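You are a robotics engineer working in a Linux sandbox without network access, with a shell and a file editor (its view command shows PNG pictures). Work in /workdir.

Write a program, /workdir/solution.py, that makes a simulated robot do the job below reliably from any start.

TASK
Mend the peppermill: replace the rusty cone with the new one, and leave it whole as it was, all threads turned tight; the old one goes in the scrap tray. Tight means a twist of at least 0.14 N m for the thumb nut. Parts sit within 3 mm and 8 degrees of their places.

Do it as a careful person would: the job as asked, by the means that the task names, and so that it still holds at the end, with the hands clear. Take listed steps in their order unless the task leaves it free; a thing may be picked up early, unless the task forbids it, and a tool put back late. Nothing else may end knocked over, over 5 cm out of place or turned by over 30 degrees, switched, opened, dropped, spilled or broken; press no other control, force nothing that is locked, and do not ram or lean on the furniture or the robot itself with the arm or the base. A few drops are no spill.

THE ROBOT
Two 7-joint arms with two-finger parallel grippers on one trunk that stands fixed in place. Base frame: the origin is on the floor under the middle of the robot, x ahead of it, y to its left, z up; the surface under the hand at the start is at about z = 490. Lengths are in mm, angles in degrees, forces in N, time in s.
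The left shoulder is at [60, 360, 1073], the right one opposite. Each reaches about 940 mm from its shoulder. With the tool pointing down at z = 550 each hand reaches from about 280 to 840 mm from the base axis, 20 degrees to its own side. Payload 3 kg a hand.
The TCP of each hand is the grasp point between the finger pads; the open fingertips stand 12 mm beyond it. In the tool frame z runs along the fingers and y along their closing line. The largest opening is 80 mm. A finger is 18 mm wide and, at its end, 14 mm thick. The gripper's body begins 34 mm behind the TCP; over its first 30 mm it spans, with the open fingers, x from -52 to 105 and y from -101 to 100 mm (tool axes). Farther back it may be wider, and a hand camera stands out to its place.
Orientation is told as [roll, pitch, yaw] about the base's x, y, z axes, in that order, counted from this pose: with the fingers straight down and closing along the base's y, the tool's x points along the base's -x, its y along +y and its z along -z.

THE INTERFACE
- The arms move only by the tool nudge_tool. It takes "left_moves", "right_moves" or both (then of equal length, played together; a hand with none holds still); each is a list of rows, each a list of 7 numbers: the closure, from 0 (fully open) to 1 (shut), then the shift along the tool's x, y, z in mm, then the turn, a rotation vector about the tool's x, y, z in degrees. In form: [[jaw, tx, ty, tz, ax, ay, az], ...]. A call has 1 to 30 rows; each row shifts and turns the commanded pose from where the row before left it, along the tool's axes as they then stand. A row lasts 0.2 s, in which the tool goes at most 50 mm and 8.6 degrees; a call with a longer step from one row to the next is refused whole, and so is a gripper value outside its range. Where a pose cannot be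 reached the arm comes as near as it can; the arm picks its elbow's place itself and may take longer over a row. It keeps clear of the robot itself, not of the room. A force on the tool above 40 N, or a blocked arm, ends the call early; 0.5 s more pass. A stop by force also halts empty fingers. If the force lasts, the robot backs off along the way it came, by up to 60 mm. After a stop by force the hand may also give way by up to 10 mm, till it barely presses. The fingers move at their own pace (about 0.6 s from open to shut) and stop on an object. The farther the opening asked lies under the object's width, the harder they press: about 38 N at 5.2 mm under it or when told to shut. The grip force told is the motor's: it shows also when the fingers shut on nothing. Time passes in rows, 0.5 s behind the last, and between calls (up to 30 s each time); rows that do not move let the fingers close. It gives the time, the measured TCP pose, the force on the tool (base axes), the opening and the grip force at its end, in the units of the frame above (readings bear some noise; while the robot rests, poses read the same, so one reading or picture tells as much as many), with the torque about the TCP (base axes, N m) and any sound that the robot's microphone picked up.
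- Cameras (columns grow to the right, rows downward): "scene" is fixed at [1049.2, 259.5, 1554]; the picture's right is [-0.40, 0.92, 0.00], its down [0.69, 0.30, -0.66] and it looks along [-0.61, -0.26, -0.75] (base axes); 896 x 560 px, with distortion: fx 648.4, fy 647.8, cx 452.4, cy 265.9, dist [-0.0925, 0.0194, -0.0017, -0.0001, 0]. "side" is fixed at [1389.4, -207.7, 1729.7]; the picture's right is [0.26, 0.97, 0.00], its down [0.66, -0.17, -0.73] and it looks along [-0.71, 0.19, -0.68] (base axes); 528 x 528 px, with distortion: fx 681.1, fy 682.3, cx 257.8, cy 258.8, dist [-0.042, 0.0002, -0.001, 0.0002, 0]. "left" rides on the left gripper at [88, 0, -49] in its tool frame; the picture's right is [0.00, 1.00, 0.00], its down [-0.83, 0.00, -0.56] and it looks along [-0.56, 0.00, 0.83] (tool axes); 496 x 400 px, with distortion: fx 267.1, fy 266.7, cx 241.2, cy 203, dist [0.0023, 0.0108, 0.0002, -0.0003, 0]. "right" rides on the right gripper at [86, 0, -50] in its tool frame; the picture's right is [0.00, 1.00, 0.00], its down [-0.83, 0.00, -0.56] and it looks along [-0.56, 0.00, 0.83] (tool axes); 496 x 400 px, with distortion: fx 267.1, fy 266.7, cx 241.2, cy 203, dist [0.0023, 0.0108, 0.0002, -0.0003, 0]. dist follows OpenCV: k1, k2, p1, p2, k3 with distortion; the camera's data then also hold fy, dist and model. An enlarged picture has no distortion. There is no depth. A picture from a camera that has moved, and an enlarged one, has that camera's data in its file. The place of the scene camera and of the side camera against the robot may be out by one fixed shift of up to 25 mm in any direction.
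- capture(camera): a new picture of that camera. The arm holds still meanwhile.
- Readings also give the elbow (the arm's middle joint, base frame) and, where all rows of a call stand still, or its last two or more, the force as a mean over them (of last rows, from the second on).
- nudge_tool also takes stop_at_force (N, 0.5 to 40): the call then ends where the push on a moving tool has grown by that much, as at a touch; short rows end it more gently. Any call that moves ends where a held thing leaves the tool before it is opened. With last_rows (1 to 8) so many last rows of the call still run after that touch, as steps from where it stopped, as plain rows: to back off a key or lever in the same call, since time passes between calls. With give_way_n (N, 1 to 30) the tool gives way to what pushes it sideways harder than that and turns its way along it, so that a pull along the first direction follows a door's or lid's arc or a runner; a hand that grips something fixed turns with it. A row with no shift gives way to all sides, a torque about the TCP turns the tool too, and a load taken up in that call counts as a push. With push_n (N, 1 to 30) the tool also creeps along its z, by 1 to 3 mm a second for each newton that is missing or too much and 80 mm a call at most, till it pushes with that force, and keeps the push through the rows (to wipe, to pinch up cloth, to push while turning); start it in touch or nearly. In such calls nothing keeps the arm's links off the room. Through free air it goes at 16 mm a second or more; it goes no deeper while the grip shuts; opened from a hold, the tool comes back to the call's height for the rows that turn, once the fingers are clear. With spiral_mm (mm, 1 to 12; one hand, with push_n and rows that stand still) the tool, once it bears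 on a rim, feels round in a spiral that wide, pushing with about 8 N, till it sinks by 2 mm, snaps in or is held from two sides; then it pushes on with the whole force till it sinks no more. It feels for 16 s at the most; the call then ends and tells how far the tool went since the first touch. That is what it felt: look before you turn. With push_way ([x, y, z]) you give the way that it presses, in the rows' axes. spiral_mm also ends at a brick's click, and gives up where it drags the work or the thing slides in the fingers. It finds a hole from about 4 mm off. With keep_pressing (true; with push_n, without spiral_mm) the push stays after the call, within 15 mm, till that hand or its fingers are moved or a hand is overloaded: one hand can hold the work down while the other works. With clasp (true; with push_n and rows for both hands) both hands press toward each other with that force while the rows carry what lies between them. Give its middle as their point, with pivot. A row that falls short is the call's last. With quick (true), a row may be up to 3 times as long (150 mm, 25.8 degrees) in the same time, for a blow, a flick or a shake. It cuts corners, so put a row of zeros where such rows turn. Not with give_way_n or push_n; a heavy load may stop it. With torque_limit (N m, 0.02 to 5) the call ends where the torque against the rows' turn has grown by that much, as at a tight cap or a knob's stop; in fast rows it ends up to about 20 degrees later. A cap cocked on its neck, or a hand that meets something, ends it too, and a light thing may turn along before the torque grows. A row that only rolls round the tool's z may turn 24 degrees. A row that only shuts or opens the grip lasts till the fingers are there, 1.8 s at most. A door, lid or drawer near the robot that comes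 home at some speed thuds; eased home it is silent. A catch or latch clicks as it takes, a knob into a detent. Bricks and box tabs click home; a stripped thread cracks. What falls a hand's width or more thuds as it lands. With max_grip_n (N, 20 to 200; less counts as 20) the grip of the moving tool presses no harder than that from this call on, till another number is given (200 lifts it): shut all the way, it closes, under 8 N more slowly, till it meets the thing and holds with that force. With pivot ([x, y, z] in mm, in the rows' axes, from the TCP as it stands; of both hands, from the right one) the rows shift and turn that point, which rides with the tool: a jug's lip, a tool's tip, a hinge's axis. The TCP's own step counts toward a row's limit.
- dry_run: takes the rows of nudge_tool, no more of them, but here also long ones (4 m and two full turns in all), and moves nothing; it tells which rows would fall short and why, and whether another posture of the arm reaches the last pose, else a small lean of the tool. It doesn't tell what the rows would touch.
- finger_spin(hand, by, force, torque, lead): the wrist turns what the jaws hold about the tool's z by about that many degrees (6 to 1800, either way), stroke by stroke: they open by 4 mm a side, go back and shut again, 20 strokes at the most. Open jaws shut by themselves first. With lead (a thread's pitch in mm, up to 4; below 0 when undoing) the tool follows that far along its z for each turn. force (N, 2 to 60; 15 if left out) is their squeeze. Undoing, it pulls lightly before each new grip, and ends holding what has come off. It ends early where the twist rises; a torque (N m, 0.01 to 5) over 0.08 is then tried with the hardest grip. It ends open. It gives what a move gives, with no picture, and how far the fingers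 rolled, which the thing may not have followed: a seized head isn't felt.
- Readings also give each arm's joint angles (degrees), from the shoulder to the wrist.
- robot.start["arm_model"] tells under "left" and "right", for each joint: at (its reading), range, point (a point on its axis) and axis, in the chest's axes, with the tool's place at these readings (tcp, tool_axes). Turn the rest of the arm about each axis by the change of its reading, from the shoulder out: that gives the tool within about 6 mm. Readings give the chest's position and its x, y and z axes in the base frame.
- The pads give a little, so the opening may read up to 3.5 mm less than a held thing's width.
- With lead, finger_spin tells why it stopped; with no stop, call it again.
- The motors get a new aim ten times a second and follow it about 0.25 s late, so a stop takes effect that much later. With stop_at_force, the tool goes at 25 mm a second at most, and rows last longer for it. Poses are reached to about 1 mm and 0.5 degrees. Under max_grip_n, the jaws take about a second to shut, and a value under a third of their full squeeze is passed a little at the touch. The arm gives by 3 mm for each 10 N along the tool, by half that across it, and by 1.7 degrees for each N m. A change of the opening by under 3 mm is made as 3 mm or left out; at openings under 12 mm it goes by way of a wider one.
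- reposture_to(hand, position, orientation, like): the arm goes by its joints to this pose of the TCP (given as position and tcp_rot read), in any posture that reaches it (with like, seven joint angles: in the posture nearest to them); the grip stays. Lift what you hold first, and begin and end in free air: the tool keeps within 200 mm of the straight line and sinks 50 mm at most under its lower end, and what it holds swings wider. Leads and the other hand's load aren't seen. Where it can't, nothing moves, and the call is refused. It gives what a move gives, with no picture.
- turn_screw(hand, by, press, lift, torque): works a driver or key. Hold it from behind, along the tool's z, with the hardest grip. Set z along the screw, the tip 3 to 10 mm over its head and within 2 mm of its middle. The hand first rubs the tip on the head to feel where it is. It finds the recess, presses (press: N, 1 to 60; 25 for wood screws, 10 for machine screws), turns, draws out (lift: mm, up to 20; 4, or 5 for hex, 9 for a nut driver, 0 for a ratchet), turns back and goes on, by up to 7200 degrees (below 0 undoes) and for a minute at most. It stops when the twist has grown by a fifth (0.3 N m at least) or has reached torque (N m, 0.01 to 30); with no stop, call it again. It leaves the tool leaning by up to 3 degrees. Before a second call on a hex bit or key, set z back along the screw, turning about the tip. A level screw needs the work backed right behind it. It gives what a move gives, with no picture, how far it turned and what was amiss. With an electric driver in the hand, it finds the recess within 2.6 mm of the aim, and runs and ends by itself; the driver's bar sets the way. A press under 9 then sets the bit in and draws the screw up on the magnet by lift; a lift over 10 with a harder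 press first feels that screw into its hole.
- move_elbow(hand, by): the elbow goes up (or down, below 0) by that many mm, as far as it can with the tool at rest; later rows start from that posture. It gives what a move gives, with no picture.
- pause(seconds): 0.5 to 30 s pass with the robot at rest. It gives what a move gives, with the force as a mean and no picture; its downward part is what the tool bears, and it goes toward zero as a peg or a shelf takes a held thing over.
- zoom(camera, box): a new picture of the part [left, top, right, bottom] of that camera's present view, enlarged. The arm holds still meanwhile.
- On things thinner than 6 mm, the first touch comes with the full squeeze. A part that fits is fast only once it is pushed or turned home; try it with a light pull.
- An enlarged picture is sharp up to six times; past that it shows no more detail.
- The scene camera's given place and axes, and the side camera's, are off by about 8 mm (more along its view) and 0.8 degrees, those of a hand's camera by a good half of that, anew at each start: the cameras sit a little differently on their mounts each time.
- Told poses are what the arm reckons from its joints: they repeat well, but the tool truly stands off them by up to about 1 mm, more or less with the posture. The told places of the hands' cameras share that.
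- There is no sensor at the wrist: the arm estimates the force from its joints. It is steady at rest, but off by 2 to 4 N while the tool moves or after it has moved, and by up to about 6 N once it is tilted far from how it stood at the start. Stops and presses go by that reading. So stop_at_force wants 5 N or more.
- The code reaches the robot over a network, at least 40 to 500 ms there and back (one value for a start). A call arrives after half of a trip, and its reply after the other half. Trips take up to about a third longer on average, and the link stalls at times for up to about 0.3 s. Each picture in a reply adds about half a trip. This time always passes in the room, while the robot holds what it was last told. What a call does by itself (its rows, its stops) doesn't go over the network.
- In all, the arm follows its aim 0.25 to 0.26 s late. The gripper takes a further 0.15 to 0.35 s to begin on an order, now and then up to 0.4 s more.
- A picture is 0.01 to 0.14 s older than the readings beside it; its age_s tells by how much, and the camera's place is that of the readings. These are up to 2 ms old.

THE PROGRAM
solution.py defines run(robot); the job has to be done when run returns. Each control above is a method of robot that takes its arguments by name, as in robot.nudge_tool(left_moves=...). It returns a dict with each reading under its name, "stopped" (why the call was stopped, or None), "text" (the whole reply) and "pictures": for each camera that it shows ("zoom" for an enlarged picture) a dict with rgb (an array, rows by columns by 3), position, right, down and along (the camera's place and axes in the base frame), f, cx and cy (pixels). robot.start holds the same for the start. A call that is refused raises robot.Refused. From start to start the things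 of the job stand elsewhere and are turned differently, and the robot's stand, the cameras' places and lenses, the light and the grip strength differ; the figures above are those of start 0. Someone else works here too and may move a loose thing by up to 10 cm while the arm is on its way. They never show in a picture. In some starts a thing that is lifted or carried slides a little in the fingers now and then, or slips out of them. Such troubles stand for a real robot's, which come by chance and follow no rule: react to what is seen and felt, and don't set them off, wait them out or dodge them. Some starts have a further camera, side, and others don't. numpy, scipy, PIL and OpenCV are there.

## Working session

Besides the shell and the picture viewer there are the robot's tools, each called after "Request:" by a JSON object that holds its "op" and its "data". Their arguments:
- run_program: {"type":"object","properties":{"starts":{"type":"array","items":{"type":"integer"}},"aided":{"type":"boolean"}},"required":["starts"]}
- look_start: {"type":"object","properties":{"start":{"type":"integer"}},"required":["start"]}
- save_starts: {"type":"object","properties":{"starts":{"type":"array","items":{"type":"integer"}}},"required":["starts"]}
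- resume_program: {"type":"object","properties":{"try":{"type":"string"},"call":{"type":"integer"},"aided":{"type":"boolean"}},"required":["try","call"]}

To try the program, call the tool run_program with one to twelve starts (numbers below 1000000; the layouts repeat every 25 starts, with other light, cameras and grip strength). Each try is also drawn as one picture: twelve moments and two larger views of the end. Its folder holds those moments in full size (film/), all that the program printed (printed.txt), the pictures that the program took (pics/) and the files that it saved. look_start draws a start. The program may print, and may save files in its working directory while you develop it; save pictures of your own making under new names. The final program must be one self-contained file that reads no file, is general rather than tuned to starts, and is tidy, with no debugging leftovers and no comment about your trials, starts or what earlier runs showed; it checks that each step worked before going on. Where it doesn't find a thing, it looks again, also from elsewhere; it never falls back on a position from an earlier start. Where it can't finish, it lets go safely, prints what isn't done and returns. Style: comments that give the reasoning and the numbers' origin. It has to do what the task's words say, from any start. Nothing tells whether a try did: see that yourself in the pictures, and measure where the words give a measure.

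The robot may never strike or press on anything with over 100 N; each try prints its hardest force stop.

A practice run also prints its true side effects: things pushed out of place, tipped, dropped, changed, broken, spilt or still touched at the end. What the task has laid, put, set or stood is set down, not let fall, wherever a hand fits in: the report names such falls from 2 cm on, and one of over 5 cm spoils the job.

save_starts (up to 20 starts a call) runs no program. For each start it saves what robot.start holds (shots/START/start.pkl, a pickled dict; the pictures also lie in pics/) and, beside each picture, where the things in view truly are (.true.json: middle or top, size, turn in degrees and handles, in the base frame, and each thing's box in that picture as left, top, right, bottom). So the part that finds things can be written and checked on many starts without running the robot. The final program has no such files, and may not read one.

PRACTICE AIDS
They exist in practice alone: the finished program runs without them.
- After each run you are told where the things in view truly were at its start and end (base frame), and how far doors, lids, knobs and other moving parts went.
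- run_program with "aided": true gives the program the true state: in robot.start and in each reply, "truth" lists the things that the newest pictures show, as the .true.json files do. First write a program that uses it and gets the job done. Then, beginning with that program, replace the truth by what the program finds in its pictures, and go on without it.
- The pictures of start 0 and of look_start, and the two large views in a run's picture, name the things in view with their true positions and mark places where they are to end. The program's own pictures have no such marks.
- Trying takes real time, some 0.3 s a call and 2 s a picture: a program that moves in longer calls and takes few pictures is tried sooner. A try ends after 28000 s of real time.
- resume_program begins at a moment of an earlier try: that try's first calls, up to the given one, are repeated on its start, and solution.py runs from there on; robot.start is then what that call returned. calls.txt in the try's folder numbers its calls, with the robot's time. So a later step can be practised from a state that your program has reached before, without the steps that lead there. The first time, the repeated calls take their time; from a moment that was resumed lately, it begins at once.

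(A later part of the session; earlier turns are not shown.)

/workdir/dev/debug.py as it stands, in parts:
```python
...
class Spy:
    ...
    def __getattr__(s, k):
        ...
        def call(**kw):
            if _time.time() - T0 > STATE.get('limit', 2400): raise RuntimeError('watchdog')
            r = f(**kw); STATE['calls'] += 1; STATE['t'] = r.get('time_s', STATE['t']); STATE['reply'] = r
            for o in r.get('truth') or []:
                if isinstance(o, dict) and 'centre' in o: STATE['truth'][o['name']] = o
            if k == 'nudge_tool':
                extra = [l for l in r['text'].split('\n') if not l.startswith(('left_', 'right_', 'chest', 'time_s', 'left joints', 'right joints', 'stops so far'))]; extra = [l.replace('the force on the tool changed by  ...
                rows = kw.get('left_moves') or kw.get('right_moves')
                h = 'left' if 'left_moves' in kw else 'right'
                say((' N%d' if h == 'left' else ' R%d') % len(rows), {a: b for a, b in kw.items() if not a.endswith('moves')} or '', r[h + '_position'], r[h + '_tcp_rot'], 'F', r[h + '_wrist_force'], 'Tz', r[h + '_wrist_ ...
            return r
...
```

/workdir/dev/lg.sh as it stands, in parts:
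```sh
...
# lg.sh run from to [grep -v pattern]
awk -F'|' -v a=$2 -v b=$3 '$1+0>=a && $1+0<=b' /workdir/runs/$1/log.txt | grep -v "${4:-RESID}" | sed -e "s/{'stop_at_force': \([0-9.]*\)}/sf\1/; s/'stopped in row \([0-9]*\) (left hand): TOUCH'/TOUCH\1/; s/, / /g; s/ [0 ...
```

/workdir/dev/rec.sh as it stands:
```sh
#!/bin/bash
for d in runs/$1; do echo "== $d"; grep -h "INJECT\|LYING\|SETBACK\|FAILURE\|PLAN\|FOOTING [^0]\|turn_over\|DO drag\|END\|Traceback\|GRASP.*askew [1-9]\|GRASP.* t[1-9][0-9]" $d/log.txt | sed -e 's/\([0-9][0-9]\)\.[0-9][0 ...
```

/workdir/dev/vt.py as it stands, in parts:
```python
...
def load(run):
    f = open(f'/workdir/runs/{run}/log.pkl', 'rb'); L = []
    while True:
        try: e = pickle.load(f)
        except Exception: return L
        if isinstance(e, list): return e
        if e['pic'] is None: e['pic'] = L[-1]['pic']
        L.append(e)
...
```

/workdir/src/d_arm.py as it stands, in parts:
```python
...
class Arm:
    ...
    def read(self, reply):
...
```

```bash
cd /workdir && awk -F'|' '$1>=250 && $1<=300' runs/039_start129/log.txt | sed -e "s/{'stop_at_force': //; s/  */ /g" | cut -c1-230
```

```text
250|564 N1 [546.2, 103.3, 868.0] [-0.2, 44.6, 33.7] F [0.8, 0.9, 1.7] Tz -0.44 o 40.0 0.0 
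250|564 DO search new cone
251|569 N24 [540.5, 99.7, 1084.5] [0.1, 0.2, -28.3] F [0.5, -0.5, -1.9] Tz 0.08 o 40.0 0.0 
253|571 N8 [542.6, 96.0, 1037.9] [0.1, -0.1, -28.7] F [2.5, -1.3, 0.1] Tz 0.0 o 40.0 0.1 
255|577 N22 [542.9, 96.1, 1037.6] [0.1, -0.1, -148.6] F [1.5, 0.0, 1.1] Tz -0.06 o 40.0 0.1 
256|577 LYING new cone at [543. 96. 793.] score 0.63 [539.36 98.85 770.65 y-180.0 t0.0] gap 0.0 truth [540.0, 99.0, 792.0] tilt 0 off [-0.6 -0.2 0.7] 19s
257|587 N10 [539.3, 98.4, 870.1] [0.1, 0.0, -150.1] F [1.2, -1.3, 0.9] Tz -0.11 o 28.0 0.2 
257|587 RESID [-0.27 0.36 0.55] 0.1
258|587 SEE see_close CONE 0.76 [539.35 98.15 770.72 y-105.0 t0.2] 0.2s
258|587 GRASP new cone [539.35 98.15 770.72 y-105.0 t0.2] tool [ 539.32 98.02 815.72 -150. 0.17 -0.03] askew 0 truth [540.0, 99.0, 792.0] tilt 0 off [-0.7 -0.9 0.7]
259|589 N4 [539.2, 98.3, 843.7] [0.1, 0.0, -150.1] F [1.0, -0.3, 0.7] Tz -0.11 o 28.0 0.0 
260|591 N7 7.0} [539.3, 98.0, 815.2] [0.0, 0.1, -150.1] F [0.5, -1.7, 0.9] Tz 0.01 o 28.0 0.0 
261|592 N2 [539.3, 98.0, 815.4] [0.0, 0.0, -150.1] F [0.4, -1.7, 1.2] Tz -0.02 o 28.0 0.0 
262|593 N1 [539.3, 98.0, 815.3] [0.0, 0.0, -150.1] F [0.3, -1.7, 1.1] Tz -0.01 o 14.0 37.8 
263|595 N7 10.0} [539.4, 98.1, 844.0] [0.0, 0.1, -150.1] F [2.2, -1.3, 0.0] Tz 0.09 o 14.0 37.9 
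264|599 N15 [795.4, 164.0, 1006.4] [0.0, 0.1, -150.1] F [0.8, -1.0, -1.7] Tz 0.06 o 14.0 38.0 
265|599 SEE see_mill MILL 0.63 [795.58 163.75 784.60 y91.4 t0.0] 0.5s
266|599 SEE tight CONE 0.61 [795.41 163.95 961.76 y-105.0 t0.1]
266|599 SEE see_hold CONE 0.65 [794.76 163.52 961.52 y-104.9 t0.5] 0.8s
266|599 HOLD new cone [ 0.03 0.02 -0.42 -45.1 0.11 0.13] -> [ -0.04 0.1 -0.36 -45.1 -0.07 0.07]
267|601 N4 [795.6, 163.6, 998.3] [0.0, 0.1, -150.1] F [2.9, 0.0, 1.0] Tz -0.1 o 14.0 37.8 
268|602 N3 [795.5, 163.5, 998.4] [0.0, 0.1, -150.1] F [2.9, 0.0, 1.1] Tz -0.1 o 14.0 37.9 
269|605 N12 14.0} [795.6, 163.6, 978.6] [0.0, 0.1, -150.1] F [-0.2, -2.1, 2.6] Tz -0.03 o 14.0 37.7 
270|608 N13 9.0} [795.8, 163.9, 922.1] [0.0, 0.0, -150.1] F [3.3, -2.1, 0.4] Tz 0.06 o 14.0 38.5 
271|610 N7 6.0} [795.8, 163.5, 917.0] [0.0, 0.1, -150.1] F [2.0, -0.7, 3.4] Tz 0.13 o 14.0 38.2 ['stopped in row 6 (left hand): TOUCH']
271|610 CONTACT -0.25
272|611 N1 [795.8, 163.5, 916.9] [0.0, 0.1, -150.1] F [1.6, -0.6, 3.5] Tz 0.11 o 28.0 0.0 
273|613 N5 [795.9, 163.6, 972.1] [0.0, 0.1, -150.1] F [1.0, 0.6, -0.3] Tz -0.07 o 28.0 0.0 
273|613 STEP put_on bridge
273|613 DO pick_up bridge
274|617 N18 [604.5, 338.9, 840.1] [0.0, 0.1, -178.9] F [1.2, 0.5, 1.6] Tz 0.11 o 42.0 0.0 
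275|617 SEE see_close BRIDGE 0.82 [606.05 339.51 770.54 y-178.8 t0.2] 0.8s
275|617 GRASP bridge [606.05 339.51 770.54 y-178.8 t0.2] tool [ 606.1 339.5 785.04 -178.82 0.07 0.18] askew 0 truth [607.0, 340.0, 776.0] tilt 0 off [-0.9 -0.5 1. ]
276|620 N4 [605.9, 339.1, 812.8] [-0.2, -0.1, -178.9] F [2.7, -0.9, 1.6] Tz 0.03 o 42.0 0.2 
277|622 N7 7.0} [605.7, 338.7, 784.6] [-0.2, -0.1, -178.9] F [1.2, -0.6, 2.5] Tz -0.06 o 42.0 0.1 
278|623 N2 [605.7, 338.9, 784.7] [-0.2, -0.1, -178.9] F [1.1, -0.8, 2.7] Tz -0.05 o 42.0 0.0 
279|624 N1 [605.7, 338.8, 784.7] [-0.1, -0.1, -178.9] F [1.1, -0.5, 2.4] Tz -0.06 o 27.2 38.4 
280|626 N7 10.0} [605.8, 339.2, 813.0] [-0.2, -0.1, -178.9] F [0.6, 0.6, -2.5] Tz -0.03 o 27.2 37.4 
281|633 N30 [737.6, 218.2, 975.1] [-0.1, -0.1, 7.9] F [1.1, -2.2, -1.0] Tz -0.12 o 27.2 38.1 
282|636 N13 [792.7, 169.9, 975.5] [-0.3, 0.5, 86.0] F [0.2, 0.1, -1.2] Tz 0.02 o 27.2 37.8 ['left hand out of reach, approached as far as the arm can: row 11 (row 11: joint 1, 7 at its end (1 is at the shoulder); short by 4.0 mm a
282|636 RESID [-5.81 2.73 0.25] 0.5
283|636 SEE see_mill MILL 0.65 [795.88 163.83 784.49 y91.3 t0.0] 0.3s
284|636 SEE tight BRIDGE 0.75 [792.49 170.13 961.63 y86.5 t0.3]
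284|636 SEE see_hold BRIDGE 0.74 [792.51 170.30 961.53 y86.5 t0.3] 0.7s
284|636 HOLD bridge [ 0.41 -0. -0.34 -0.08 -0.08 -0.03] -> [-0.24 0.28 -0.64 -0.52 -0.35 -0.06]
285|638 N4 [792.8, 169.8, 975.5] [-0.3, 0.5, 86.5] F [-0.9, -0.9, -0.7] Tz -0.1 o 27.2 38.4 ['left hand out of reach, approached as far as the arm can: row 1 (row 1: joint 1, 7 at its end (1 is at the shoulder); short by 5.0 mm an
285|638 RESID [-6.21 3.28 -8.19] 0.27
286|639 N3 [792.8, 169.8, 975.5] [-0.3, 0.5, 86.5] F [-0.9, -0.9, -0.6] Tz -0.11 o 27.2 37.6 
287|640 N16 14.0} [792.9, 171.2, 970.6] [-0.1, 1.0, 87.0] F [2.6, -1.1, 0.1] Tz 0.06 o 27.2 38.1 ['left hand out of reach, approached as far as the arm can: row 4 (row 4: joint 1, 7 at its end (1 is at the shoulder); short by 3.0 
288|642 N7 9.0} [792.7, 170.7, 962.3] [-0.1, 1.0, 87.0] F [0.3, 0.9, 1.3] Tz 0.11 o 27.2 38.0 ['stopped in row 5 (left hand): TOUCH']
289|643 N3 10.0} [792.4, 170.7, 967.3] [-0.1, 1.0, 87.0] F [-0.4, -2.0, -1.3] Tz -0.01 o 27.2 38.0 
289|643 SETBACK the bridge did not go down to its seat
290|645 N4 [792.4, 170.7, 975.1] [-0.1, 1.0, 87.0] F [-0.9, -1.0, -2.7] Tz 0.02 o 27.2 38.2 
290|645 RESID [-7.17 3.67 0.2 ] 0.65
291|645 SEE see_mill MILL 0.69 [795.50 164.13 784.42 y90.9 t0.0] 0.3s
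292|645 SEE tight BRIDGE 0.73 [792.04 171.04 960.94 y86.9 t1.1]
292|645 SEE see_hold BRIDGE 0.73 [792.04 171.12 960.88 y86.9 t1.1] 0.4s
292|645 HOLD bridge [-0.24 0.28 -0.64 -0.52 -0.35 -0.06] -> [-0.6 0.38 -0.35 0.08 0.15 -0.1 ]
293|646 N4 [792.5, 170.8, 974.6] [-0.1, 1.0, 87.0] F [-0.7, -0.8, -2.6] Tz 0.01 o 27.2 38.0 ['left hand out of reach, approached as far as the arm can: row 1 (row 1: joint 1, 7 at its end (1 is at the shoulder); short by 5.0 mm an
293|646 RESID [-7.34 3.25 -7.01] 1.16
294|648 N3 [792.9, 171.8, 974.1] [-0.1, 1.0, 87.0] F [1.8, -1.0, -1.4] Tz -0.07 o 27.2 37.8 
295|649 N16 14.0} [792.4, 172.5, 969.5] [-0.1, 1.0, 87.0] F [0.1, -2.6, -1.3] Tz 0.01 o 27.2 38.0 ['left hand out of reach, approached as far as the arm can: row 4 (row 4: joint 1, 7 at its end (1 is at the shoulder); short by 3.0
296|651 N7 9.0} [792.5, 172.4, 962.1] [-0.3, 1.1, 87.0] F [0.2, 1.1, -0.7] Tz 0.07 o 27.2 37.8 ['stopped in row 5 (left hand): TOUCH']
297|652 N3 10.0} [792.3, 172.4, 967.2] [-0.3, 1.1, 87.0] F [1.3, -0.1, -2.8] Tz 0.05 o 27.2 38.3 
297|652 SETBACK the bridge did not go down to its seat
298|652 SEE tight BRIDGE 0.72 [792.35 172.64 952.83 y86.9 t1.5]
298|652 SEE see_hold BRIDGE 0.73 [792.35 172.61 952.84 y86.9 t1.5] 0.5s
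298|652 HOLD bridge [-0.6 0.38 -0.35 0.08 0.15 -0.1 ] -> [-0.6 0. -0.14 0.07 0.35 -0.13]
298|652 DO set_on_table bridge
298|652 FOOTING 0
299|660 N30 [653.2, 319.2, 980.0] [0.2, -1.0, -123.0] F [0.8, -1.4, -0.6] Tz 0.02 o 27.2 37.8 
300|664 N16 [613.7, 357.5, 831.2] [1.0, -0.2, 177.1] F [0.9, -0.6, -0.3] Tz -0.05 o 27.2 37.7 
300|664 RESID [ 8.72 -17.91 3.57] 1.12
```

```bash
cd /workdir && cat src/d_arm.py; tail -30 runs/039_start129/printed.txt | cut -c1-300
```

```text
# ------------------------------------------------------------------------------------------ arm

DOWN = np.diag([-1.0, 1.0, -1.0, 1.0])   # the tool at roll, pitch and yaw zero


def tool(position, yaw, lean=(0.0, 0.0)):
    """A tool pose: fingers down, turned by yaw, then leaned by a level rotation vector."""
    return shift(*position) @ turn(*lean) @ turn(z=yaw) @ DOWN


class Arm:
    """One arm. Rows count from the commanded pose, so that is kept here as aim."""

    def __init__(self, robot, side):
        self.robot, self.side = robot, side
        self.shoulder = np.array([60.0, 360.0 if side == 'left' else -360.0, 1073.0])
        low, high = robot.start['arm_model'][side]['range'][6]
        self.roll_middle, self.roll_half = (low + high) / 2, (high - low) / 2
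        self.read(robot.start)
        self.aim = self.pose
        self.asked = min(self.opening, 80.0)

    def read(self, reply):
        angles = reply[f'{self.side}_tcp_rot']
        self.pose = shift(*reply[f'{self.side}_position'])
        self.pose[:3, :3] = Rotation.from_euler('xyz', angles, degrees=True).as_matrix()
        self.pose = self.pose @ DOWN
        self.opening = reply[f'{self.side}_opening']
        self.force = np.array(reply[f'{self.side}_wrist_force'])
        self.torque = np.array(reply[f'{self.side}_wrist_torque'])

    def middle_yaw(self, position):
        """The yaw at which the last joint is in the middle of its range."""
        return bearing(position - self.shoulder) + self.roll_middle

    def coordinates(self, pose):
        """Position, yaw and lean of a pose, with the yaw counted as the last joint runs."""
        axis = np.cross([0, 0, -1], pose[:3, 2])
        lean = axis[:2] / max(np.linalg.norm(axis), 1e-9) * tilt(pose @ DOWN)
        middle = self.middle_yaw(pose[:3, 3])
        yaw = bearing((turn(*-lean) @ pose @ DOWN)[:3, 0])
        return np.array([*pose[:3, 3], middle + wrap(yaw - middle), *lean])

    def wrist(self, pose):
        """By the arm's model the wrist lies 210 mm behind the TCP and 88 mm off the tool's axis."""
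        axis = pose[:3, 2]
        behind = pose[:3, 3] - 210 * axis
        inward = np.cross(np.cross(axis, self.shoulder - behind), axis)
        return behind + 88 * inward / np.linalg.norm(inward)

    def slack(self, pose):
        """How far a pose lies within reach: the stretched arm carries the wrist 719 mm out."""
        return 719 - np.linalg.norm(self.wrist(pose) - self.shoulder)

    def reaches(self, pose):
        off = abs(self.coordinates(pose)[3] - self.middle_yaw(pose[:3, 3]))
        return self.slack(pose) > 0 and off < self.roll_half - 12

    def within_reach(self, pose, margin=12.0):
        """The pose, drawn in level toward the shoulder as far as needed."""
        while self.slack(pose) < margin and apart(pose, shift(*self.shoulder)) > 300:
            inward = (self.shoulder - pose[:3, 3])[:2]
            pose = shift(*(2 * inward / np.linalg.norm(inward))) @ pose
        return pose

    def play(self, poses, **options):
        """Run one row to each pose. Returns why the arm stopped short, or None."""
        for first in range(0, len(poses), 30):
            rows = []
            for pose in poses[first:first + 30]:
                step = inv(self.aim) @ pose
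                angles = Rotation.from_matrix(step[:3, :3]).as_rotvec(degrees=True)
                rows.append([1 - self.asked / 80, *step[:3, 3].tolist(), *angles.tolist()])
                self.aim = pose
            reply = self.robot.nudge_tool(**{f'{self.side}_moves': rows}, **options)
            self.read(reply)
            if reply['stopped'] or 'push_n' in options:
                self.aim = self.pose
            if reply['stopped']:
                return reply['stopped']
        return None

    def line(self, start, goal, step=45.0, angle=8.0):
        """Poses from start to goal, with a shorter step at each end for a gentle start and stop."""
        a, b = self.coordinates(start), self.coordinates(goal)
        swing = abs(b[3] - a[3]) + np.linalg.norm(b[4:] - a[4:])
        count = math.ceil(max(np.linalg.norm(b[:3] - a[:3]) / step, swing / angle, 1e-6))
        shares = np.append((np.arange(count) + 0.5) / count, 1.0)
        return [tool(c[:3], c[3], c[4:]) for c in a + shares[:, None] * (b - a)]

    def move(self, *goals):
        """Go through free air, resting at each goal so that the lagging arm cuts no corner."""
        poses = []
        for start, goal in zip((self.aim, *goals), goals):
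            if not np.allclose(start, goal, atol=0.01):
                poses += self.line(start, goal) + [goal]
        stopped = self.play(poses + [goals[-1]])
        # One reading may be a millimetre short of settled, but their mean is the true aim.
        aim, reading = self.coordinates(self.aim), self.coordinates(self.pose)
        c = aim + (reading - aim) * (0.2 if np.abs(reading - aim).max() < 3 else 1.0)
        self.aim = tool(c[:3], c[3], c[4:])
        return stopped

    def feel(self, goal, force=6.0, speed=25.0):
        """Go slowly toward the goal until the push grows by force. Returns why it stopped."""
        poses = self.line(self.aim, goal, step=speed * 0.2, angle=2.0)
        stopped = self.play(poses, stop_at_force=force)
        way = goal[:3, 3] - poses[0][:3, 3]
        if stopped and np.linalg.norm(way) > 0.1:
            # The aim now lies on the line, as far along as the tool got.
            left = (goal[:3, 3] - self.pose[:3, 3]) @ way / (way @ way)
            self.aim = shift(*(-left * way)) @ goal
        return stopped

    def grip(self, opening):
        """Set the fingers in a call of its own: they begin late, and must be done before a move."""
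        self.asked = opening
        self.play([self.aim])
Trying again: the thumb nut slipped out of the fingers.
Trying again: the rusty cone slipped out of the fingers.
Trying again: the new cone slipped out of the fingers.
Trying again: the bridge did not go down to its seat.
Trying again: the bridge did not go down to its seat.
Trying again: the bridge slipped out of the fingers.
Trying again: the bridge did not go down to its seat.
Trying again: the bridge did not go down to its seat.
Trying again: the bridge did not go down to its seat.
Trying again: the bridge did not go down to its seat.
Trying again: the bridge did not go down to its seat.
Trying again: the bridge did not go down to its seat.
Trying again: the bridge did not go down to its seat.
Stopped: ten attempts failed. Not done: put on the bridge, put on the setting wheel, put on the crank, screw the thumb nut on tight.
```

```bash
cd /workdir && grep -h "^282|" runs/039_start129/log.txt | head -1; grep -c "out of reach" runs/03[6-9]*/log.txt | grep -v ":0"; sed -n '280,284p' runs/039_start129/calls.txt | cut -c1-300; python3 - <<'E'
import pickle,glob
s=pickle.load(open(sorted(glob.glob('shots/*/start.pkl'))[0],'rb'))
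m=s['arm_model']['left']
for k,v in m.items(): print(k,v)
print(s.keys())
E
```

```text
282|636  N13  [792.7, 169.9, 975.5] [-0.3, 0.5, 86.0] F [0.2, 0.1, -1.2] Tz 0.02 o 27.2 37.8 ['left hand out of reach, approached as far as the arm can: row 11 (row 11: joint 1, 7 at its end (1 is at the shoulder); short by 4.0 mm and 4.0 degrees)']
runs/039_start129/log.txt:24
runs/039_start135/log.txt:9
280 626.3 s nudge_tool
281 633.1 s nudge_tool
282 635.9 s nudge_tool
283 636.0 s zoom
284 636.4 s zoom
at [5.02, -14.89, 4.39, 121.04, 1.19, 73.83, 8.9]
range [[-164.0, 164.0], [-99.0, 99.0], [-164.0, 164.0], [6.0, 174.0], [-164.0, 164.0], [-33.0, 179.0], [-209.0, 119.0]]
point [[60.0, 360.0, 0.0], [60.0, 360.0, 0.0], [-20.9, 367.1, 305.4], [57.7, 353.9, 326.5], [444.5, 291.4, 298.7], [444.5, 291.4, 298.7], [531.4, 277.7, 191.7]]
axis [[0.0, 0.0, -1.0], [0.0875, 0.9962, 0.0], [0.256, -0.0225, -0.9664], [0.1609, 0.9868, 0.0197], [-0.9487, 0.1491, 0.2787], [0.1552, 0.9879, -0.0004], [0.0003, 0.0003, 1.0]]
slides [False, False, False, False, False, False, False]
tcp [531.4, 277.6, 91.7]
tool_axes [[-1.0, 0.0005, 0.0003], [0.0005, 1.0, -0.0003], [-0.0003, -0.0003, -1.0]]
dict_keys(['stopped', 'text', 'time_s', 'left_position', 'left_tcp_rot', 'left_wrist_force', 'left_wrist_torque', 'left_opening', 'left_gripper_force', 'left_joint angles', 'left_elbow', 'right_position', 'right_tcp_rot', 'right_wrist_force', 'right_wrist_torque', 'right_opening', 'right_gripper_force', 'right_joint angles', 'right_elbow', 'chest position', 'chest axes', 'pictures', 'arm_model'])
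```

```bash
cd /workdir && grep -h "out of reach" runs/0[23]*/log.txt | sed -e 's/.*(row [0-9]*: //' | cut -c1-60 | sed 's/short by.*//' | sort | uniq -c | sort -rn | head; grep -l "at its end" runs/*/log.txt | head -40
```

```text
     32 joint 1, 7 at its end (1 is at the shoulder); 
     11 the arm would meet the robot's body; 
      7 the arm would meet the other arm; 
      2 joint 2, 7 at its end (1 is at the shoulder); 
      1 joint 1 at its end (1 is at the shoulder); 
runs/026_start14/log.txt
runs/039_start129/log.txt
runs/039_start135/log.txt
```

```bash
cd /workdir && grep -n "at its end" runs/039_start135/log.txt runs/026_start14/log.txt | cut -c1-150 | head -14; python3 - <<'E'
p='/workdir/dev/debug.py'
s=open(p).read()
s=s.replace("""r[h + '_gripper_force'], extra or '')""","""r[h + '_gripper_force'], 'J', [round(a) for a in r[h + '_joint angles']], extra or '')""")
open(p,'w').write(s)
E
cp solution.py /tmp/sol_keep.py
cat > solution.py <<'E'
def run(robot):
    s = robot.start
    print(s['left_position'], s['left_tcp_rot'], s['left_joint angles'], s['left_elbow'])
    r = robot.nudge_tool(left_moves=[[0.65,0,0,-45,0,0,0]]*2)
    print(r['left_position'], r['left_tcp_rot'], r['left_joint angles'], r['left_elbow'], r['time_s'])
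    r = robot.move_elbow(hand='left', by=300)
    print(r['text'])
    try:
        r = robot.reposture_to(hand='left', position=r['left_position'], orientation=r['left_tcp_rot'], like=[15,40,0,60,0,80,r['left_joint angles'][6]])
        print(r['text'])
    except robot.Refused as e: print('refused', e)
E
```

```text
runs/039_start135/log.txt:464:320|738  N14  [695.4, 87.7, 980.1] [-0.1, 0.3, 76.6] F [-0.5, 0.8, -1.0] Tz 0.12 o 26.2 42.2 ['left hand out of reach, a
runs/039_start135/log.txt:470:323|740  N4  [697.4, 88.7, 979.7] [-0.1, 0.3, 76.6] F [-1.0, 0.0, -1.1] Tz -0.1 o 26.2 42.1 ['left hand out of reach, ap
runs/039_start135/log.txt:473:325|743  N24 {'stop_at_force': 6.0} [703.4, 89.0, 976.8] [-0.2, 0.8, 77.1] F [-1.4, 0.2, -0.5] Tz -0.01 o 26.2 42.6 ['le
runs/039_start135/log.txt:478:327|745  N7  [710.6, 89.7, 1002.8] [0.2, 1.1, 77.9] F [-0.7, 0.9, -0.7] Tz 0.11 o 26.2 41.8 ['left hand out of reach, ap
runs/039_start135/log.txt:484:330|747  N4  [712.0, 89.7, 1000.6] [0.2, 1.1, 77.9] F [-0.6, 0.8, 0.3] Tz 0.02 o 26.2 42.4 ['left hand out of reach, app
runs/039_start135/log.txt:487:332|750  N27 {'stop_at_force': 6.0} [714.5, 90.8, 995.4] [-0.2, 1.6, 78.2] F [-0.2, -0.6, -0.6] Tz -0.18 o 26.2 41.6 ['l
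runs/039_start135/log.txt:513:348|792  N9  [558.2, 112.7, 915.4] [0.0, 0.4, 79.5] F [-0.3, 0.6, 0.1] Tz 0.13 o 40.5 0.0 ['left hand out of reach, appr
runs/039_start135/log.txt:517:350|793  N6  [558.4, 113.4, 908.5] [0.4, 0.5, 79.0] F [0.1, 0.6, 0.2] Tz -0.18 o 40.5 0.0 ['left hand out of reach, appr
runs/039_start135/log.txt:519:351|794  N26 {'stop_at_force': 7.0} [557.6, 115.3, 897.1] [0.4, 1.0, 79.1] F [0.4, 0.8, 0.7] Tz -0.08 o 40.5 0.1 ['left 
runs/026_start14/log.txt:213:150|351  N21  [473.6, -124.5, 871.1] [8.5, 44.0, 157.7] F [0.7, -1.4, -0.8] Tz 0.17 o 21.4 39.4 ['left hand out of reach,
runs/026_start14/log.txt:215:151|352  N13 {'stop_at_force': 6.0} [472.9, -126.1, 865.0] [7.1, 44.4, 156.3] F [0.4, -1.0, -1.3] Tz 0.17 o 21.4 39.6 ['l
```

Request:
{"op": "resume_program", "data": {"try": "039_start129", "call": 273, "aided": true}}

```text
start 129: the program ran to its end; ended at 621 s after 3 calls; force stops 0; side effects: mill cone old was dropped, not set down; picture: runs/040_start129/film.png
truly, at the start (base frame, mm): peppermill middle [792.0, 163.0, 866.0], turned -89.0 degrees; new cone middle [829.0, 389.0, 782.0], turned -2.0 degrees; mill bridge middle [796.0, 164.0, 908.0], turned -89.0 degrees; setting wheel middle [796.0, 164.0, 921.0], turned -89.0 degrees; mill crank middle [797.0, 123.0, 945.0], turned -89.0 degrees; thumb nut middle [796.0, 164.0, 951.0], turned -89.0 degrees; rusty cone middle [796.0, 164.0, 894.0], turned -89.0 degrees; scrap tray top [775.0, -28.0, 788.0], turned -90.0 degrees; scrap tray middle [775.0, -28.0, 795.0], turned -90.0 degrees
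truly, at the end (base frame, mm): peppermill middle [791.0, 164.0, 866.0], turned -89.0 degrees; new cone middle [796.0, 164.0, 894.0], turned -34.0 degrees; mill bridge middle [607.0, 340.0, 776.0], turned 1.0 degrees; setting wheel middle [635.0, 116.0, 775.0], turned 47.0 degrees; mill crank middle [577.0, 230.0, 789.0], turned -132.0 degrees; thumb nut middle [653.0, 194.0, 781.0], turned 115.0 degrees; rusty cone middle [751.0, -28.0, 810.0], turned -87.0 degrees; scrap tray top [775.0, -28.0, 788.0], turned -90.0 degrees; green work board middle [850.0, 130.0, 777.0], turned -90.0 degrees; scrap tray middle [775.0, -28.0, 795.0], turned -90.0 degrees
[795.9, 163.8, 972.0] [0.0, 0.1, -150.1] [158.9, -76.1, -95.3, 59.9, -75.5, 92.5, -111.6] [377.9, 394.1, 1141.1]
[795.4, 165.5, 1057.2] [0.2, 0.0, -149.6] [163.5, -70.4, -93.4, 50.4, -72.6, 99.6, -114.7] [369.9, 365.9, 1173.9] 614.0
time_s: 615.0
left_position: [795.0, 164.9, 1057.6]
left_tcp_rot: [0.2, 0.1, -149.6]
left_wrist_force: [1.1, -2.3, -0.5]
left_wrist_torque: [0.21, 0.24, 0.02]
left_opening: 28.0
left_gripper_force: 0.1
left_joint angles: [163.6, -70.4, -93.4, 50.4, -72.6, 99.6, -114.7]
left_elbow: [370.0, 365.0, 1173.9]
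left hand out of reach, approached as far as the arm can: row 1
right_position: [400.5, -559.1, 1145.6]
right_tcp_rot: [-0.1, -0.1, 0.0]
right_wrist_force: [1.2, -0.6, -1.7]
right_wrist_torque: [0.3, 0.3, -0.03]
right_opening: 80.0
right_gripper_force: 0.0
right_joint angles: [-6.0, -32.0, -20.3, 136.9, -11.1, 73.6, -20.2]
right_elbow: [-44.1, -377.8, 1382.0]
chest position: [-0.1, 0.1, 1072.9]
chest axes: [[1.0, 0.0, 0.0], [0.0, 1.0, 0.0], [0.0, 0.0, 1.0]]
time_s: 620.7
left_position: [795.2, 165.1, 1057.5]
left_tcp_rot: [0.2, 0.0, -149.4]
left_wrist_force: [1.1, -1.2, 2.3]
left_wrist_torque: [-0.07, 0.12, 0.02]
left_opening: 28.0
left_gripper_force: 0.1
left_joint angles: [7.2, 45.1, 14.0, 54.2, -9.9, 81.6, -130.8]
left_elbow: [335.9, 305.1, 1239.1]
right_position: [400.6, -559.1, 1145.6]
right_tcp_rot: [-0.1, -0.1, 0.0]
right_wrist_force: [1.1, -3.6, -0.3]
right_wrist_torque: [0.56, 0.15, 0.0]
right_opening: 80.0
right_gripper_force: 0.0
right_joint angles: [-6.0, -32.0, -20.3, 136.9, -11.1, 73.6, -20.2]
right_elbow: [-44.1, -377.8, 1382.0]
chest position: [0.0, 0.1, 1072.9]
chest axes: [[1.0, 0.0001, 0.0], [-0.0001, 1.0, 0.0], [0.0, 0.0, 1.0]]
```

```bash
cd /workdir && cp /tmp/sol_keep.py solution.py; grep -h "BOARD\|CAL" runs/039_start138/log.txt | cut -c1-200; dev/rec.sh 039_start138 190 | head -40; cat /tmp/st.py; cat /tmp/ds.py; cat dev/vt.py
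```

```text
16|40 CAL [ 8.4   1.57 -1.76] [ 0.04 -0.04 -0.28] [705.22 -31.97 784.50 y80.6 t0.0]
20|47 SEE survey BOARD 0.91 [756.60 -25.96 770.34 y94.1 t0.0] 0.1s
== runs/039_start138
26|59 LYING scrap tray at [ 629. -166. 792.] score 0.76 [693 -188 784 y94.2 t0] gap -0.0 truth [692, -188, 795] tilt 0 off [ 1.5 -0.3 0.2] 14s
32|77 LYING new cone at [741. 147. 792.] score 0.52 [729 149 784 y-12.0 t0] gap 0.0 truth [729, 148, 806] tilt 0 off [0.6 1.2 0.3] 15s
103|224 INJECT crank 9 of 19 at [-191 97 198.5 ]
105|230 SETBACK the crank slipped out of the fingers
112|245 LYING crank at [522. 37. 792.] score 0.69 [459 -10 787 y27.8 t163.1] gap 0.0 truth [497, 11, 779] tilt 163 off [ 0.4 -0. 0.3] 37s
112|245 PLAN proper_grasp none 0.0
114|272 GRASP crank [458 -11 787 y28.4 t165.9] tool [ 489 5.29 789 -150 1.4 3.28] askew 164 truth [497, 11, 779] tilt 163 off [-0.8 -1.3 -1.5]
120|282 DO turn_over crank
130|320 SETBACK the crank slipped out of the fingers
138|338 LYING crank at [508. -36. 792.] score 0.60 [509 -36 770 y89.5 t2.5] gap 0.0 truth [508, 3, 789] tilt 3 off [1.8 0.8 0.1] 64s
138|338 PLAN proper_grasp none 0.0
140|369 GRASP crank [508 -37 771 y89.0 t2.5] tool [509 43 798 -90 1.67 -1.08] askew 4 truth [508, 3, 789] tilt 3 off [0.7 0.1 0.5]
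158|404 LYING crank at [513. 66. 792.] score 0.56 [514 64 770 y88.9 t2.5] gap 0.0 truth [514, 104, 789] tilt 3 off [1.6 0.7 0.1] 58s
180|474 INJECT setting wheel 15 of 46 at [-89 6.35 197.5 ]
182|481 SETBACK the setting wheel slipped out of the fingers
192|497 LYING setting wheel at [563. -28. 792.] score 0.64 [563 -28 772 y105.1 t0] gap -2.4 truth [562, -29, 775] tilt 0 off [1.6 0. 2.8] 17s
192|497 PLAN proper_grasp none 0.5
192|497 PLAN makeshift_grasp ok 20.8
194|522 GRASP setting wheel [561 -29 771 y-29.9 t0] tool [ 561 -29 786 -224 -14 -14.2 ] askew 20 truth [562, -29, 775] tilt 0 off [-0.4 -0.9 1.6]
213|561 LYING setting wheel at [482. -14. 792.] score 0.67 [483 -15 770 y137.2 t0] gap 0.0 truth [483, -15, 775] tilt 0 off [ 0.7 -0.5 0.1] 12s
234|606 INJECT bridge 5 of 18 at [-112 -45 198.5 ]
236|611 SETBACK the bridge slipped out of the fingers
243|626 LYING bridge at [557. -35. 792.] score 0.40 [570 -20 779 y52.0 t10.5] gap -5.8 truth [568, -20, 784] tilt 10 off [ 0.9 -0.5 1.8] 24s
247|655 LYING bridge at [569. -21. 786.] score 0.41 [570 -20 779 y51.9 t10.7] gap -5.8 truth [568, -20, 784] tilt 10 off [ 0.8 -0.6 2. ] 46s
251|684 LYING bridge at [ 617. -162. 792.] score 0.44 [679 -238 809 y3.9 t108.1] gap -1.7 truth [568, -20, 784] tilt 10 off [ 111.4 -212.1 23.9] 36s
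255|711 LYING bridge at [ 679. -232. 808.] score 0.20 [730 -224 809 y-0.3 t70.9] gap -1.8 truth [568, -20, 784] tilt 10 off [ 162. -210.5 28.1] 36s
259|741 LYING bridge at [577. 80. 792.] score 0.26 [533 110 801 y85.9 t76.6] gap -0.1 truth [568, -20, 784] tilt 10 off [-41. 130.6 19.2] 47s
263|773 LYING bridge at [672. -57. 896.] score 0.36 [719 -114 870 y7.7 t112.1] gap -0.8 truth [568, -20, 784] tilt 10 off [151. -88.3 83.8] 30s
267|802 LYING bridge at [ 719. -108. 868.] score 0.32 [638 -154 824 y100.6 t116.6] gap 1.6 truth [568, -20, 784] tilt 10 off [ 76.7 -134.2 38. ] 47s
271|833 LYING bridge at [681. 2. 896.] score 0.40 [713 33 900 y169.4 t86.6] gap -1.0 truth [568, -20, 784] tilt 10 off [144.3 46.9 116.5] 35s
275|863 LYING bridge at [712. 27. 900.] score 0.55 [720 46 876 y173.8 t82.3] gap 1.2 truth [568, -20, 784] tilt 10 off [151.2 60.3 93.1] 40s
275|863 PLAN proper_grasp none 0.0
275|863 PLAN makeshift_grasp none 0.4
275|863 DO drag bridge
286|910 LYING bridge at [565. -24. 792.] score 0.39 [569 -20 779 y51.9 t10.6] gap -5.9 truth [568, -20, 784] tilt 10 off [ 0.7 -0.4 2.2] 27s
290|940 LYING bridge at [569. -20. 786.] score 0.39 [570 -20 779 y51.9 t10.8] gap -6.0 truth [568, -20, 784] tilt 10 off [ 0.8 -0.4 2. ] 27s
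294|968 LYING bridge at [830. 183. 792.] score 0.46 [802 196 802 y2.5 t97] gap 1.2 truth [568, -20, 784] tilt 10 off [234.3 223.3 17.4] 27s
298|997 LYING bridge at [802. 203. 801.] score 0.50 [801 194 785 y4.4 t97.7] gap 0.0 truth [568, -20, 784] tilt 10 off [232.7 221.1 1. ] 26s
302|1025 LYING bridge at [ 623. -155. 792.] score 0.24 [701 -238 797 y4.1 t118.6] gap -5.5 truth [568, -20, 784] tilt 10 off [ 133.3 -212.9 10.2] 25s
exec(open('/tmp/ds.py').read()); exec(open('/workdir/src/f_job.py').read())
class _U(pickle.Unpickler):
    def persistent_load(s, n): return THINGS[n]
def restore(run, call):
    f = glob.glob(f'/workdir/runs/{run}/**/state_{call}.pkl', recursive=True)[0]
    d = _U(open(f, 'rb')).load(); m = Mender.__new__(Mender)
    m.arm, m.other = Arm.__new__(Arm), Arm.__new__(Arm)
    for a, v in zip((m.arm, m.other), d.pop('_arms')): vars(a).update(v)
    m.lens = View.__new__(View); vars(m.lens).update(d.pop('_lens'))
    def mk(room, origin, cell): return lambda points: map_coordinates(room, ((points[:, :2] - origin) / cell + 1).T[::-1], order=1)
    m.bare = mk(**d.pop('_bare')); d.pop('_step'); vars(m).update(d); return m
NM={id(v):k for k,v in dict(MILL=MILL,TRAY=TRAY,CONE=CONE,BRIDGE=BRIDGE,WHEEL=WHEEL,CRANK=CRANK,NUT=NUT,BOARD=BOARD).items()}
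def worst(h,g,o,but=()):
    w=(99,'')
    for nm,pts in (('palm',PALM.points),('fing',np.vstack([b.surface(6.0) for b in finger_blocks(o)]))):
        P=apply(g,pts); w=min(w,(P[:,2].min()-h.table(),nm+'-table'),*[(s.gap(apply(inv(at),P)).min(),nm+'-'+NM[id(s)]) for s,at in h.things(but)])
    return round(w[0],1),w[1]
exec(open('/workdir/dev/vt.py').read())
THINGS={t.name:t for t in (nut,crank,wheel,bridge,old_cone,new_cone,tray)}
def pairs():
    out=[]
    for e in drops('023_*'):
        out.append(dict(run=e['run'],thing=e['part'],point=e['point'],views=e['views'],truth=e['truth'],mill=e['mill'],board=e['board']))
    for d in sorted(glob.glob('/workdir/runs/022_*')):
        run=d.split('/')[-1]; L=[e for e in load(run) if e['tag']=='sweep']
        for a,b in zip(L[::2],L[1::2]):
            out.append(dict(run=run,thing=a['thing'],point=a['point'],views=[a,b],truth=b['truth'],mill=b['mill'],board=b['board']))
    return out
def tr(e):
    return e['truth'].get(e['thing']) or e['truth'].get('mill '+e['thing'])
def traypose(t): return shift(*t['centre'][:2],t['foot_top_z'][0])@turn(z=t['yaw'])
def pairs_of(pattern):
    out=[]
    for d in sorted(glob.glob('/workdir/runs/'+pattern)):
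        run=d.split('/')[-1]; L=[e for e in load(run) if e['tag']=='sweep']
        for a,b in zip(L[::2],L[1::2]):
            out.append(dict(run=run,call=b['call'],thing=a['thing'],point=a['point'],views=[a,b],truth=b['truth'],mill=b['mill'],board=b['board']))
    return out
class B(Bench):
    def __init__(s,e):
        s.mill,s.board=e['mill'],e['board']; s.stack={}; s.loose={}; s.held=None; s.V=[mkview(v) for v in e['views']]
        if e['thing']=='scrap tray':
            for v in s.V: v.grain=max(v.grain,8)
        s.scr=[sc for sc in s.V[0].screens[1:]]
    def things(s,but=()): return s.scr+[(BOARD,s.board)]
    def two_sides(s,*a): return [0,1]
    def travel(s,i): s.i=i
    def look(s,*a,**k): return s.V[s.i]
def crop(v,im,pt,r=45,out=400):
    u=v.pixels(apply(inv(v.pose),pt)); k=out/2/(r*v.scale(pt))
    return cv2.warpAffine(im,np.array([[k,0,out/2-k*u[0]],[0,k,out/2-k*u[1]]]),(out,out),flags=cv2.INTER_CUBIC)
import sys, json, glob, pickle, time
exec(''.join(open(f'/workdir/src/{n}.py').read() for n in ('a_geometry', 'b_models', 'b2_parts', 'c_vision', 'd_arm', 'e_eyes')))
np.set_printoptions(suppress=True, precision=2, linewidth=170)
def loadpic(run, n):
    f = glob.glob(f'/workdir/runs/{run}/pics/{n:03d}_*.png')[0]; j = json.load(open(f[:-4] + '.json'))
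    j = j.get('camera', j) if not 'position' in j else j
    j['rgb'] = cv2.imread(f)[:, :, ::-1]; return j
def draw(view, items, label=''):
    im = view.rgb[:, :, ::-1].copy()
    for shape, pose in items:
        P, uv, n = view.outline(shape, inv(view.pose) @ pose)
        if not len(P): continue
        s = view.scale(apply(pose, shape.middle)); tol = 2 * max(0.15 * s, .5)
        off, w = view.edges_near(uv, n, max(.4 * s, 1.6))
        for u, o, ww in zip(uv, off, w):
            cv2.circle(im, tuple(np.round(u * 8).astype(int).clip(-9999, 9999).tolist()), 9, (0, 255, 0) if ww > .4 and abs(o) < tol else (0, 0, 255), -1, cv2.LINE_AA, 3)
    cv2.putText(im, label, (4, 16), 0, .5, (255, 0, 255), 2)
    return im
def sheet(ims, cols, f='/tmp/m.png', w=496, h=400):
    out = []
    for im in ims:
        s = min(w / im.shape[1], h / im.shape[0]); im = cv2.resize(im, None, fx=s, fy=s, interpolation=cv2.INTER_AREA) if abs(s - 1) > .02 else im
        c = np.zeros((h, w, 3), np.uint8); c[:im.shape[0], :im.shape[1]] = im[:h, :w]; out.append(c)
    while len(out) % cols: out.append(out[0] * 0)
    cv2.imwrite(f, np.vstack([np.hstack(out[i:i + cols]) for i in range(0, len(out), cols)]))
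def ypr(p): return np.r_[p[:3, 3], bearing(p[:3, 0]), tilt(p)]
def load(run):
    f = open(f'/workdir/runs/{run}/log.pkl', 'rb'); L = []
    while True:
        try: e = pickle.load(f)
        except Exception: return L
        if isinstance(e, list): return e
        if e['pic'] is None: e['pic'] = L[-1]['pic']
        L.append(e)
def mkview(e, screens=True):
    pic = dict(e['pic']); pic['rgb'] = cv2.imdecode(pic['rgb'], 1); v = View(pic, e['error'])
    if screens: v.screens = [(Shape(4.0, *finger_blocks(e['opening'])) if n == 'FINGERS' else globals()[n], p) for n, p in e['screens']]
    return v
def multifit(V, shape, pose, spread, reaches=(3, 2, 1.5, 1, .6, .4)):
    x, s = fit([(v, shape) for v in V], lambda x: [inv(v.pose) @ varied(pose, x) for v in V], spread, reaches)
    return s, varied(pose, x)
def drops(pattern):
    out = []
    for d in sorted(glob.glob(f'/workdir/runs/{pattern}')):
        f = open(d + '/drops.pkl', 'rb')
        while True:
            try: e = pickle.load(f)
            except Exception: break
            e['run'] = d.split('/')[-1]; out.append(e)
    return out
```

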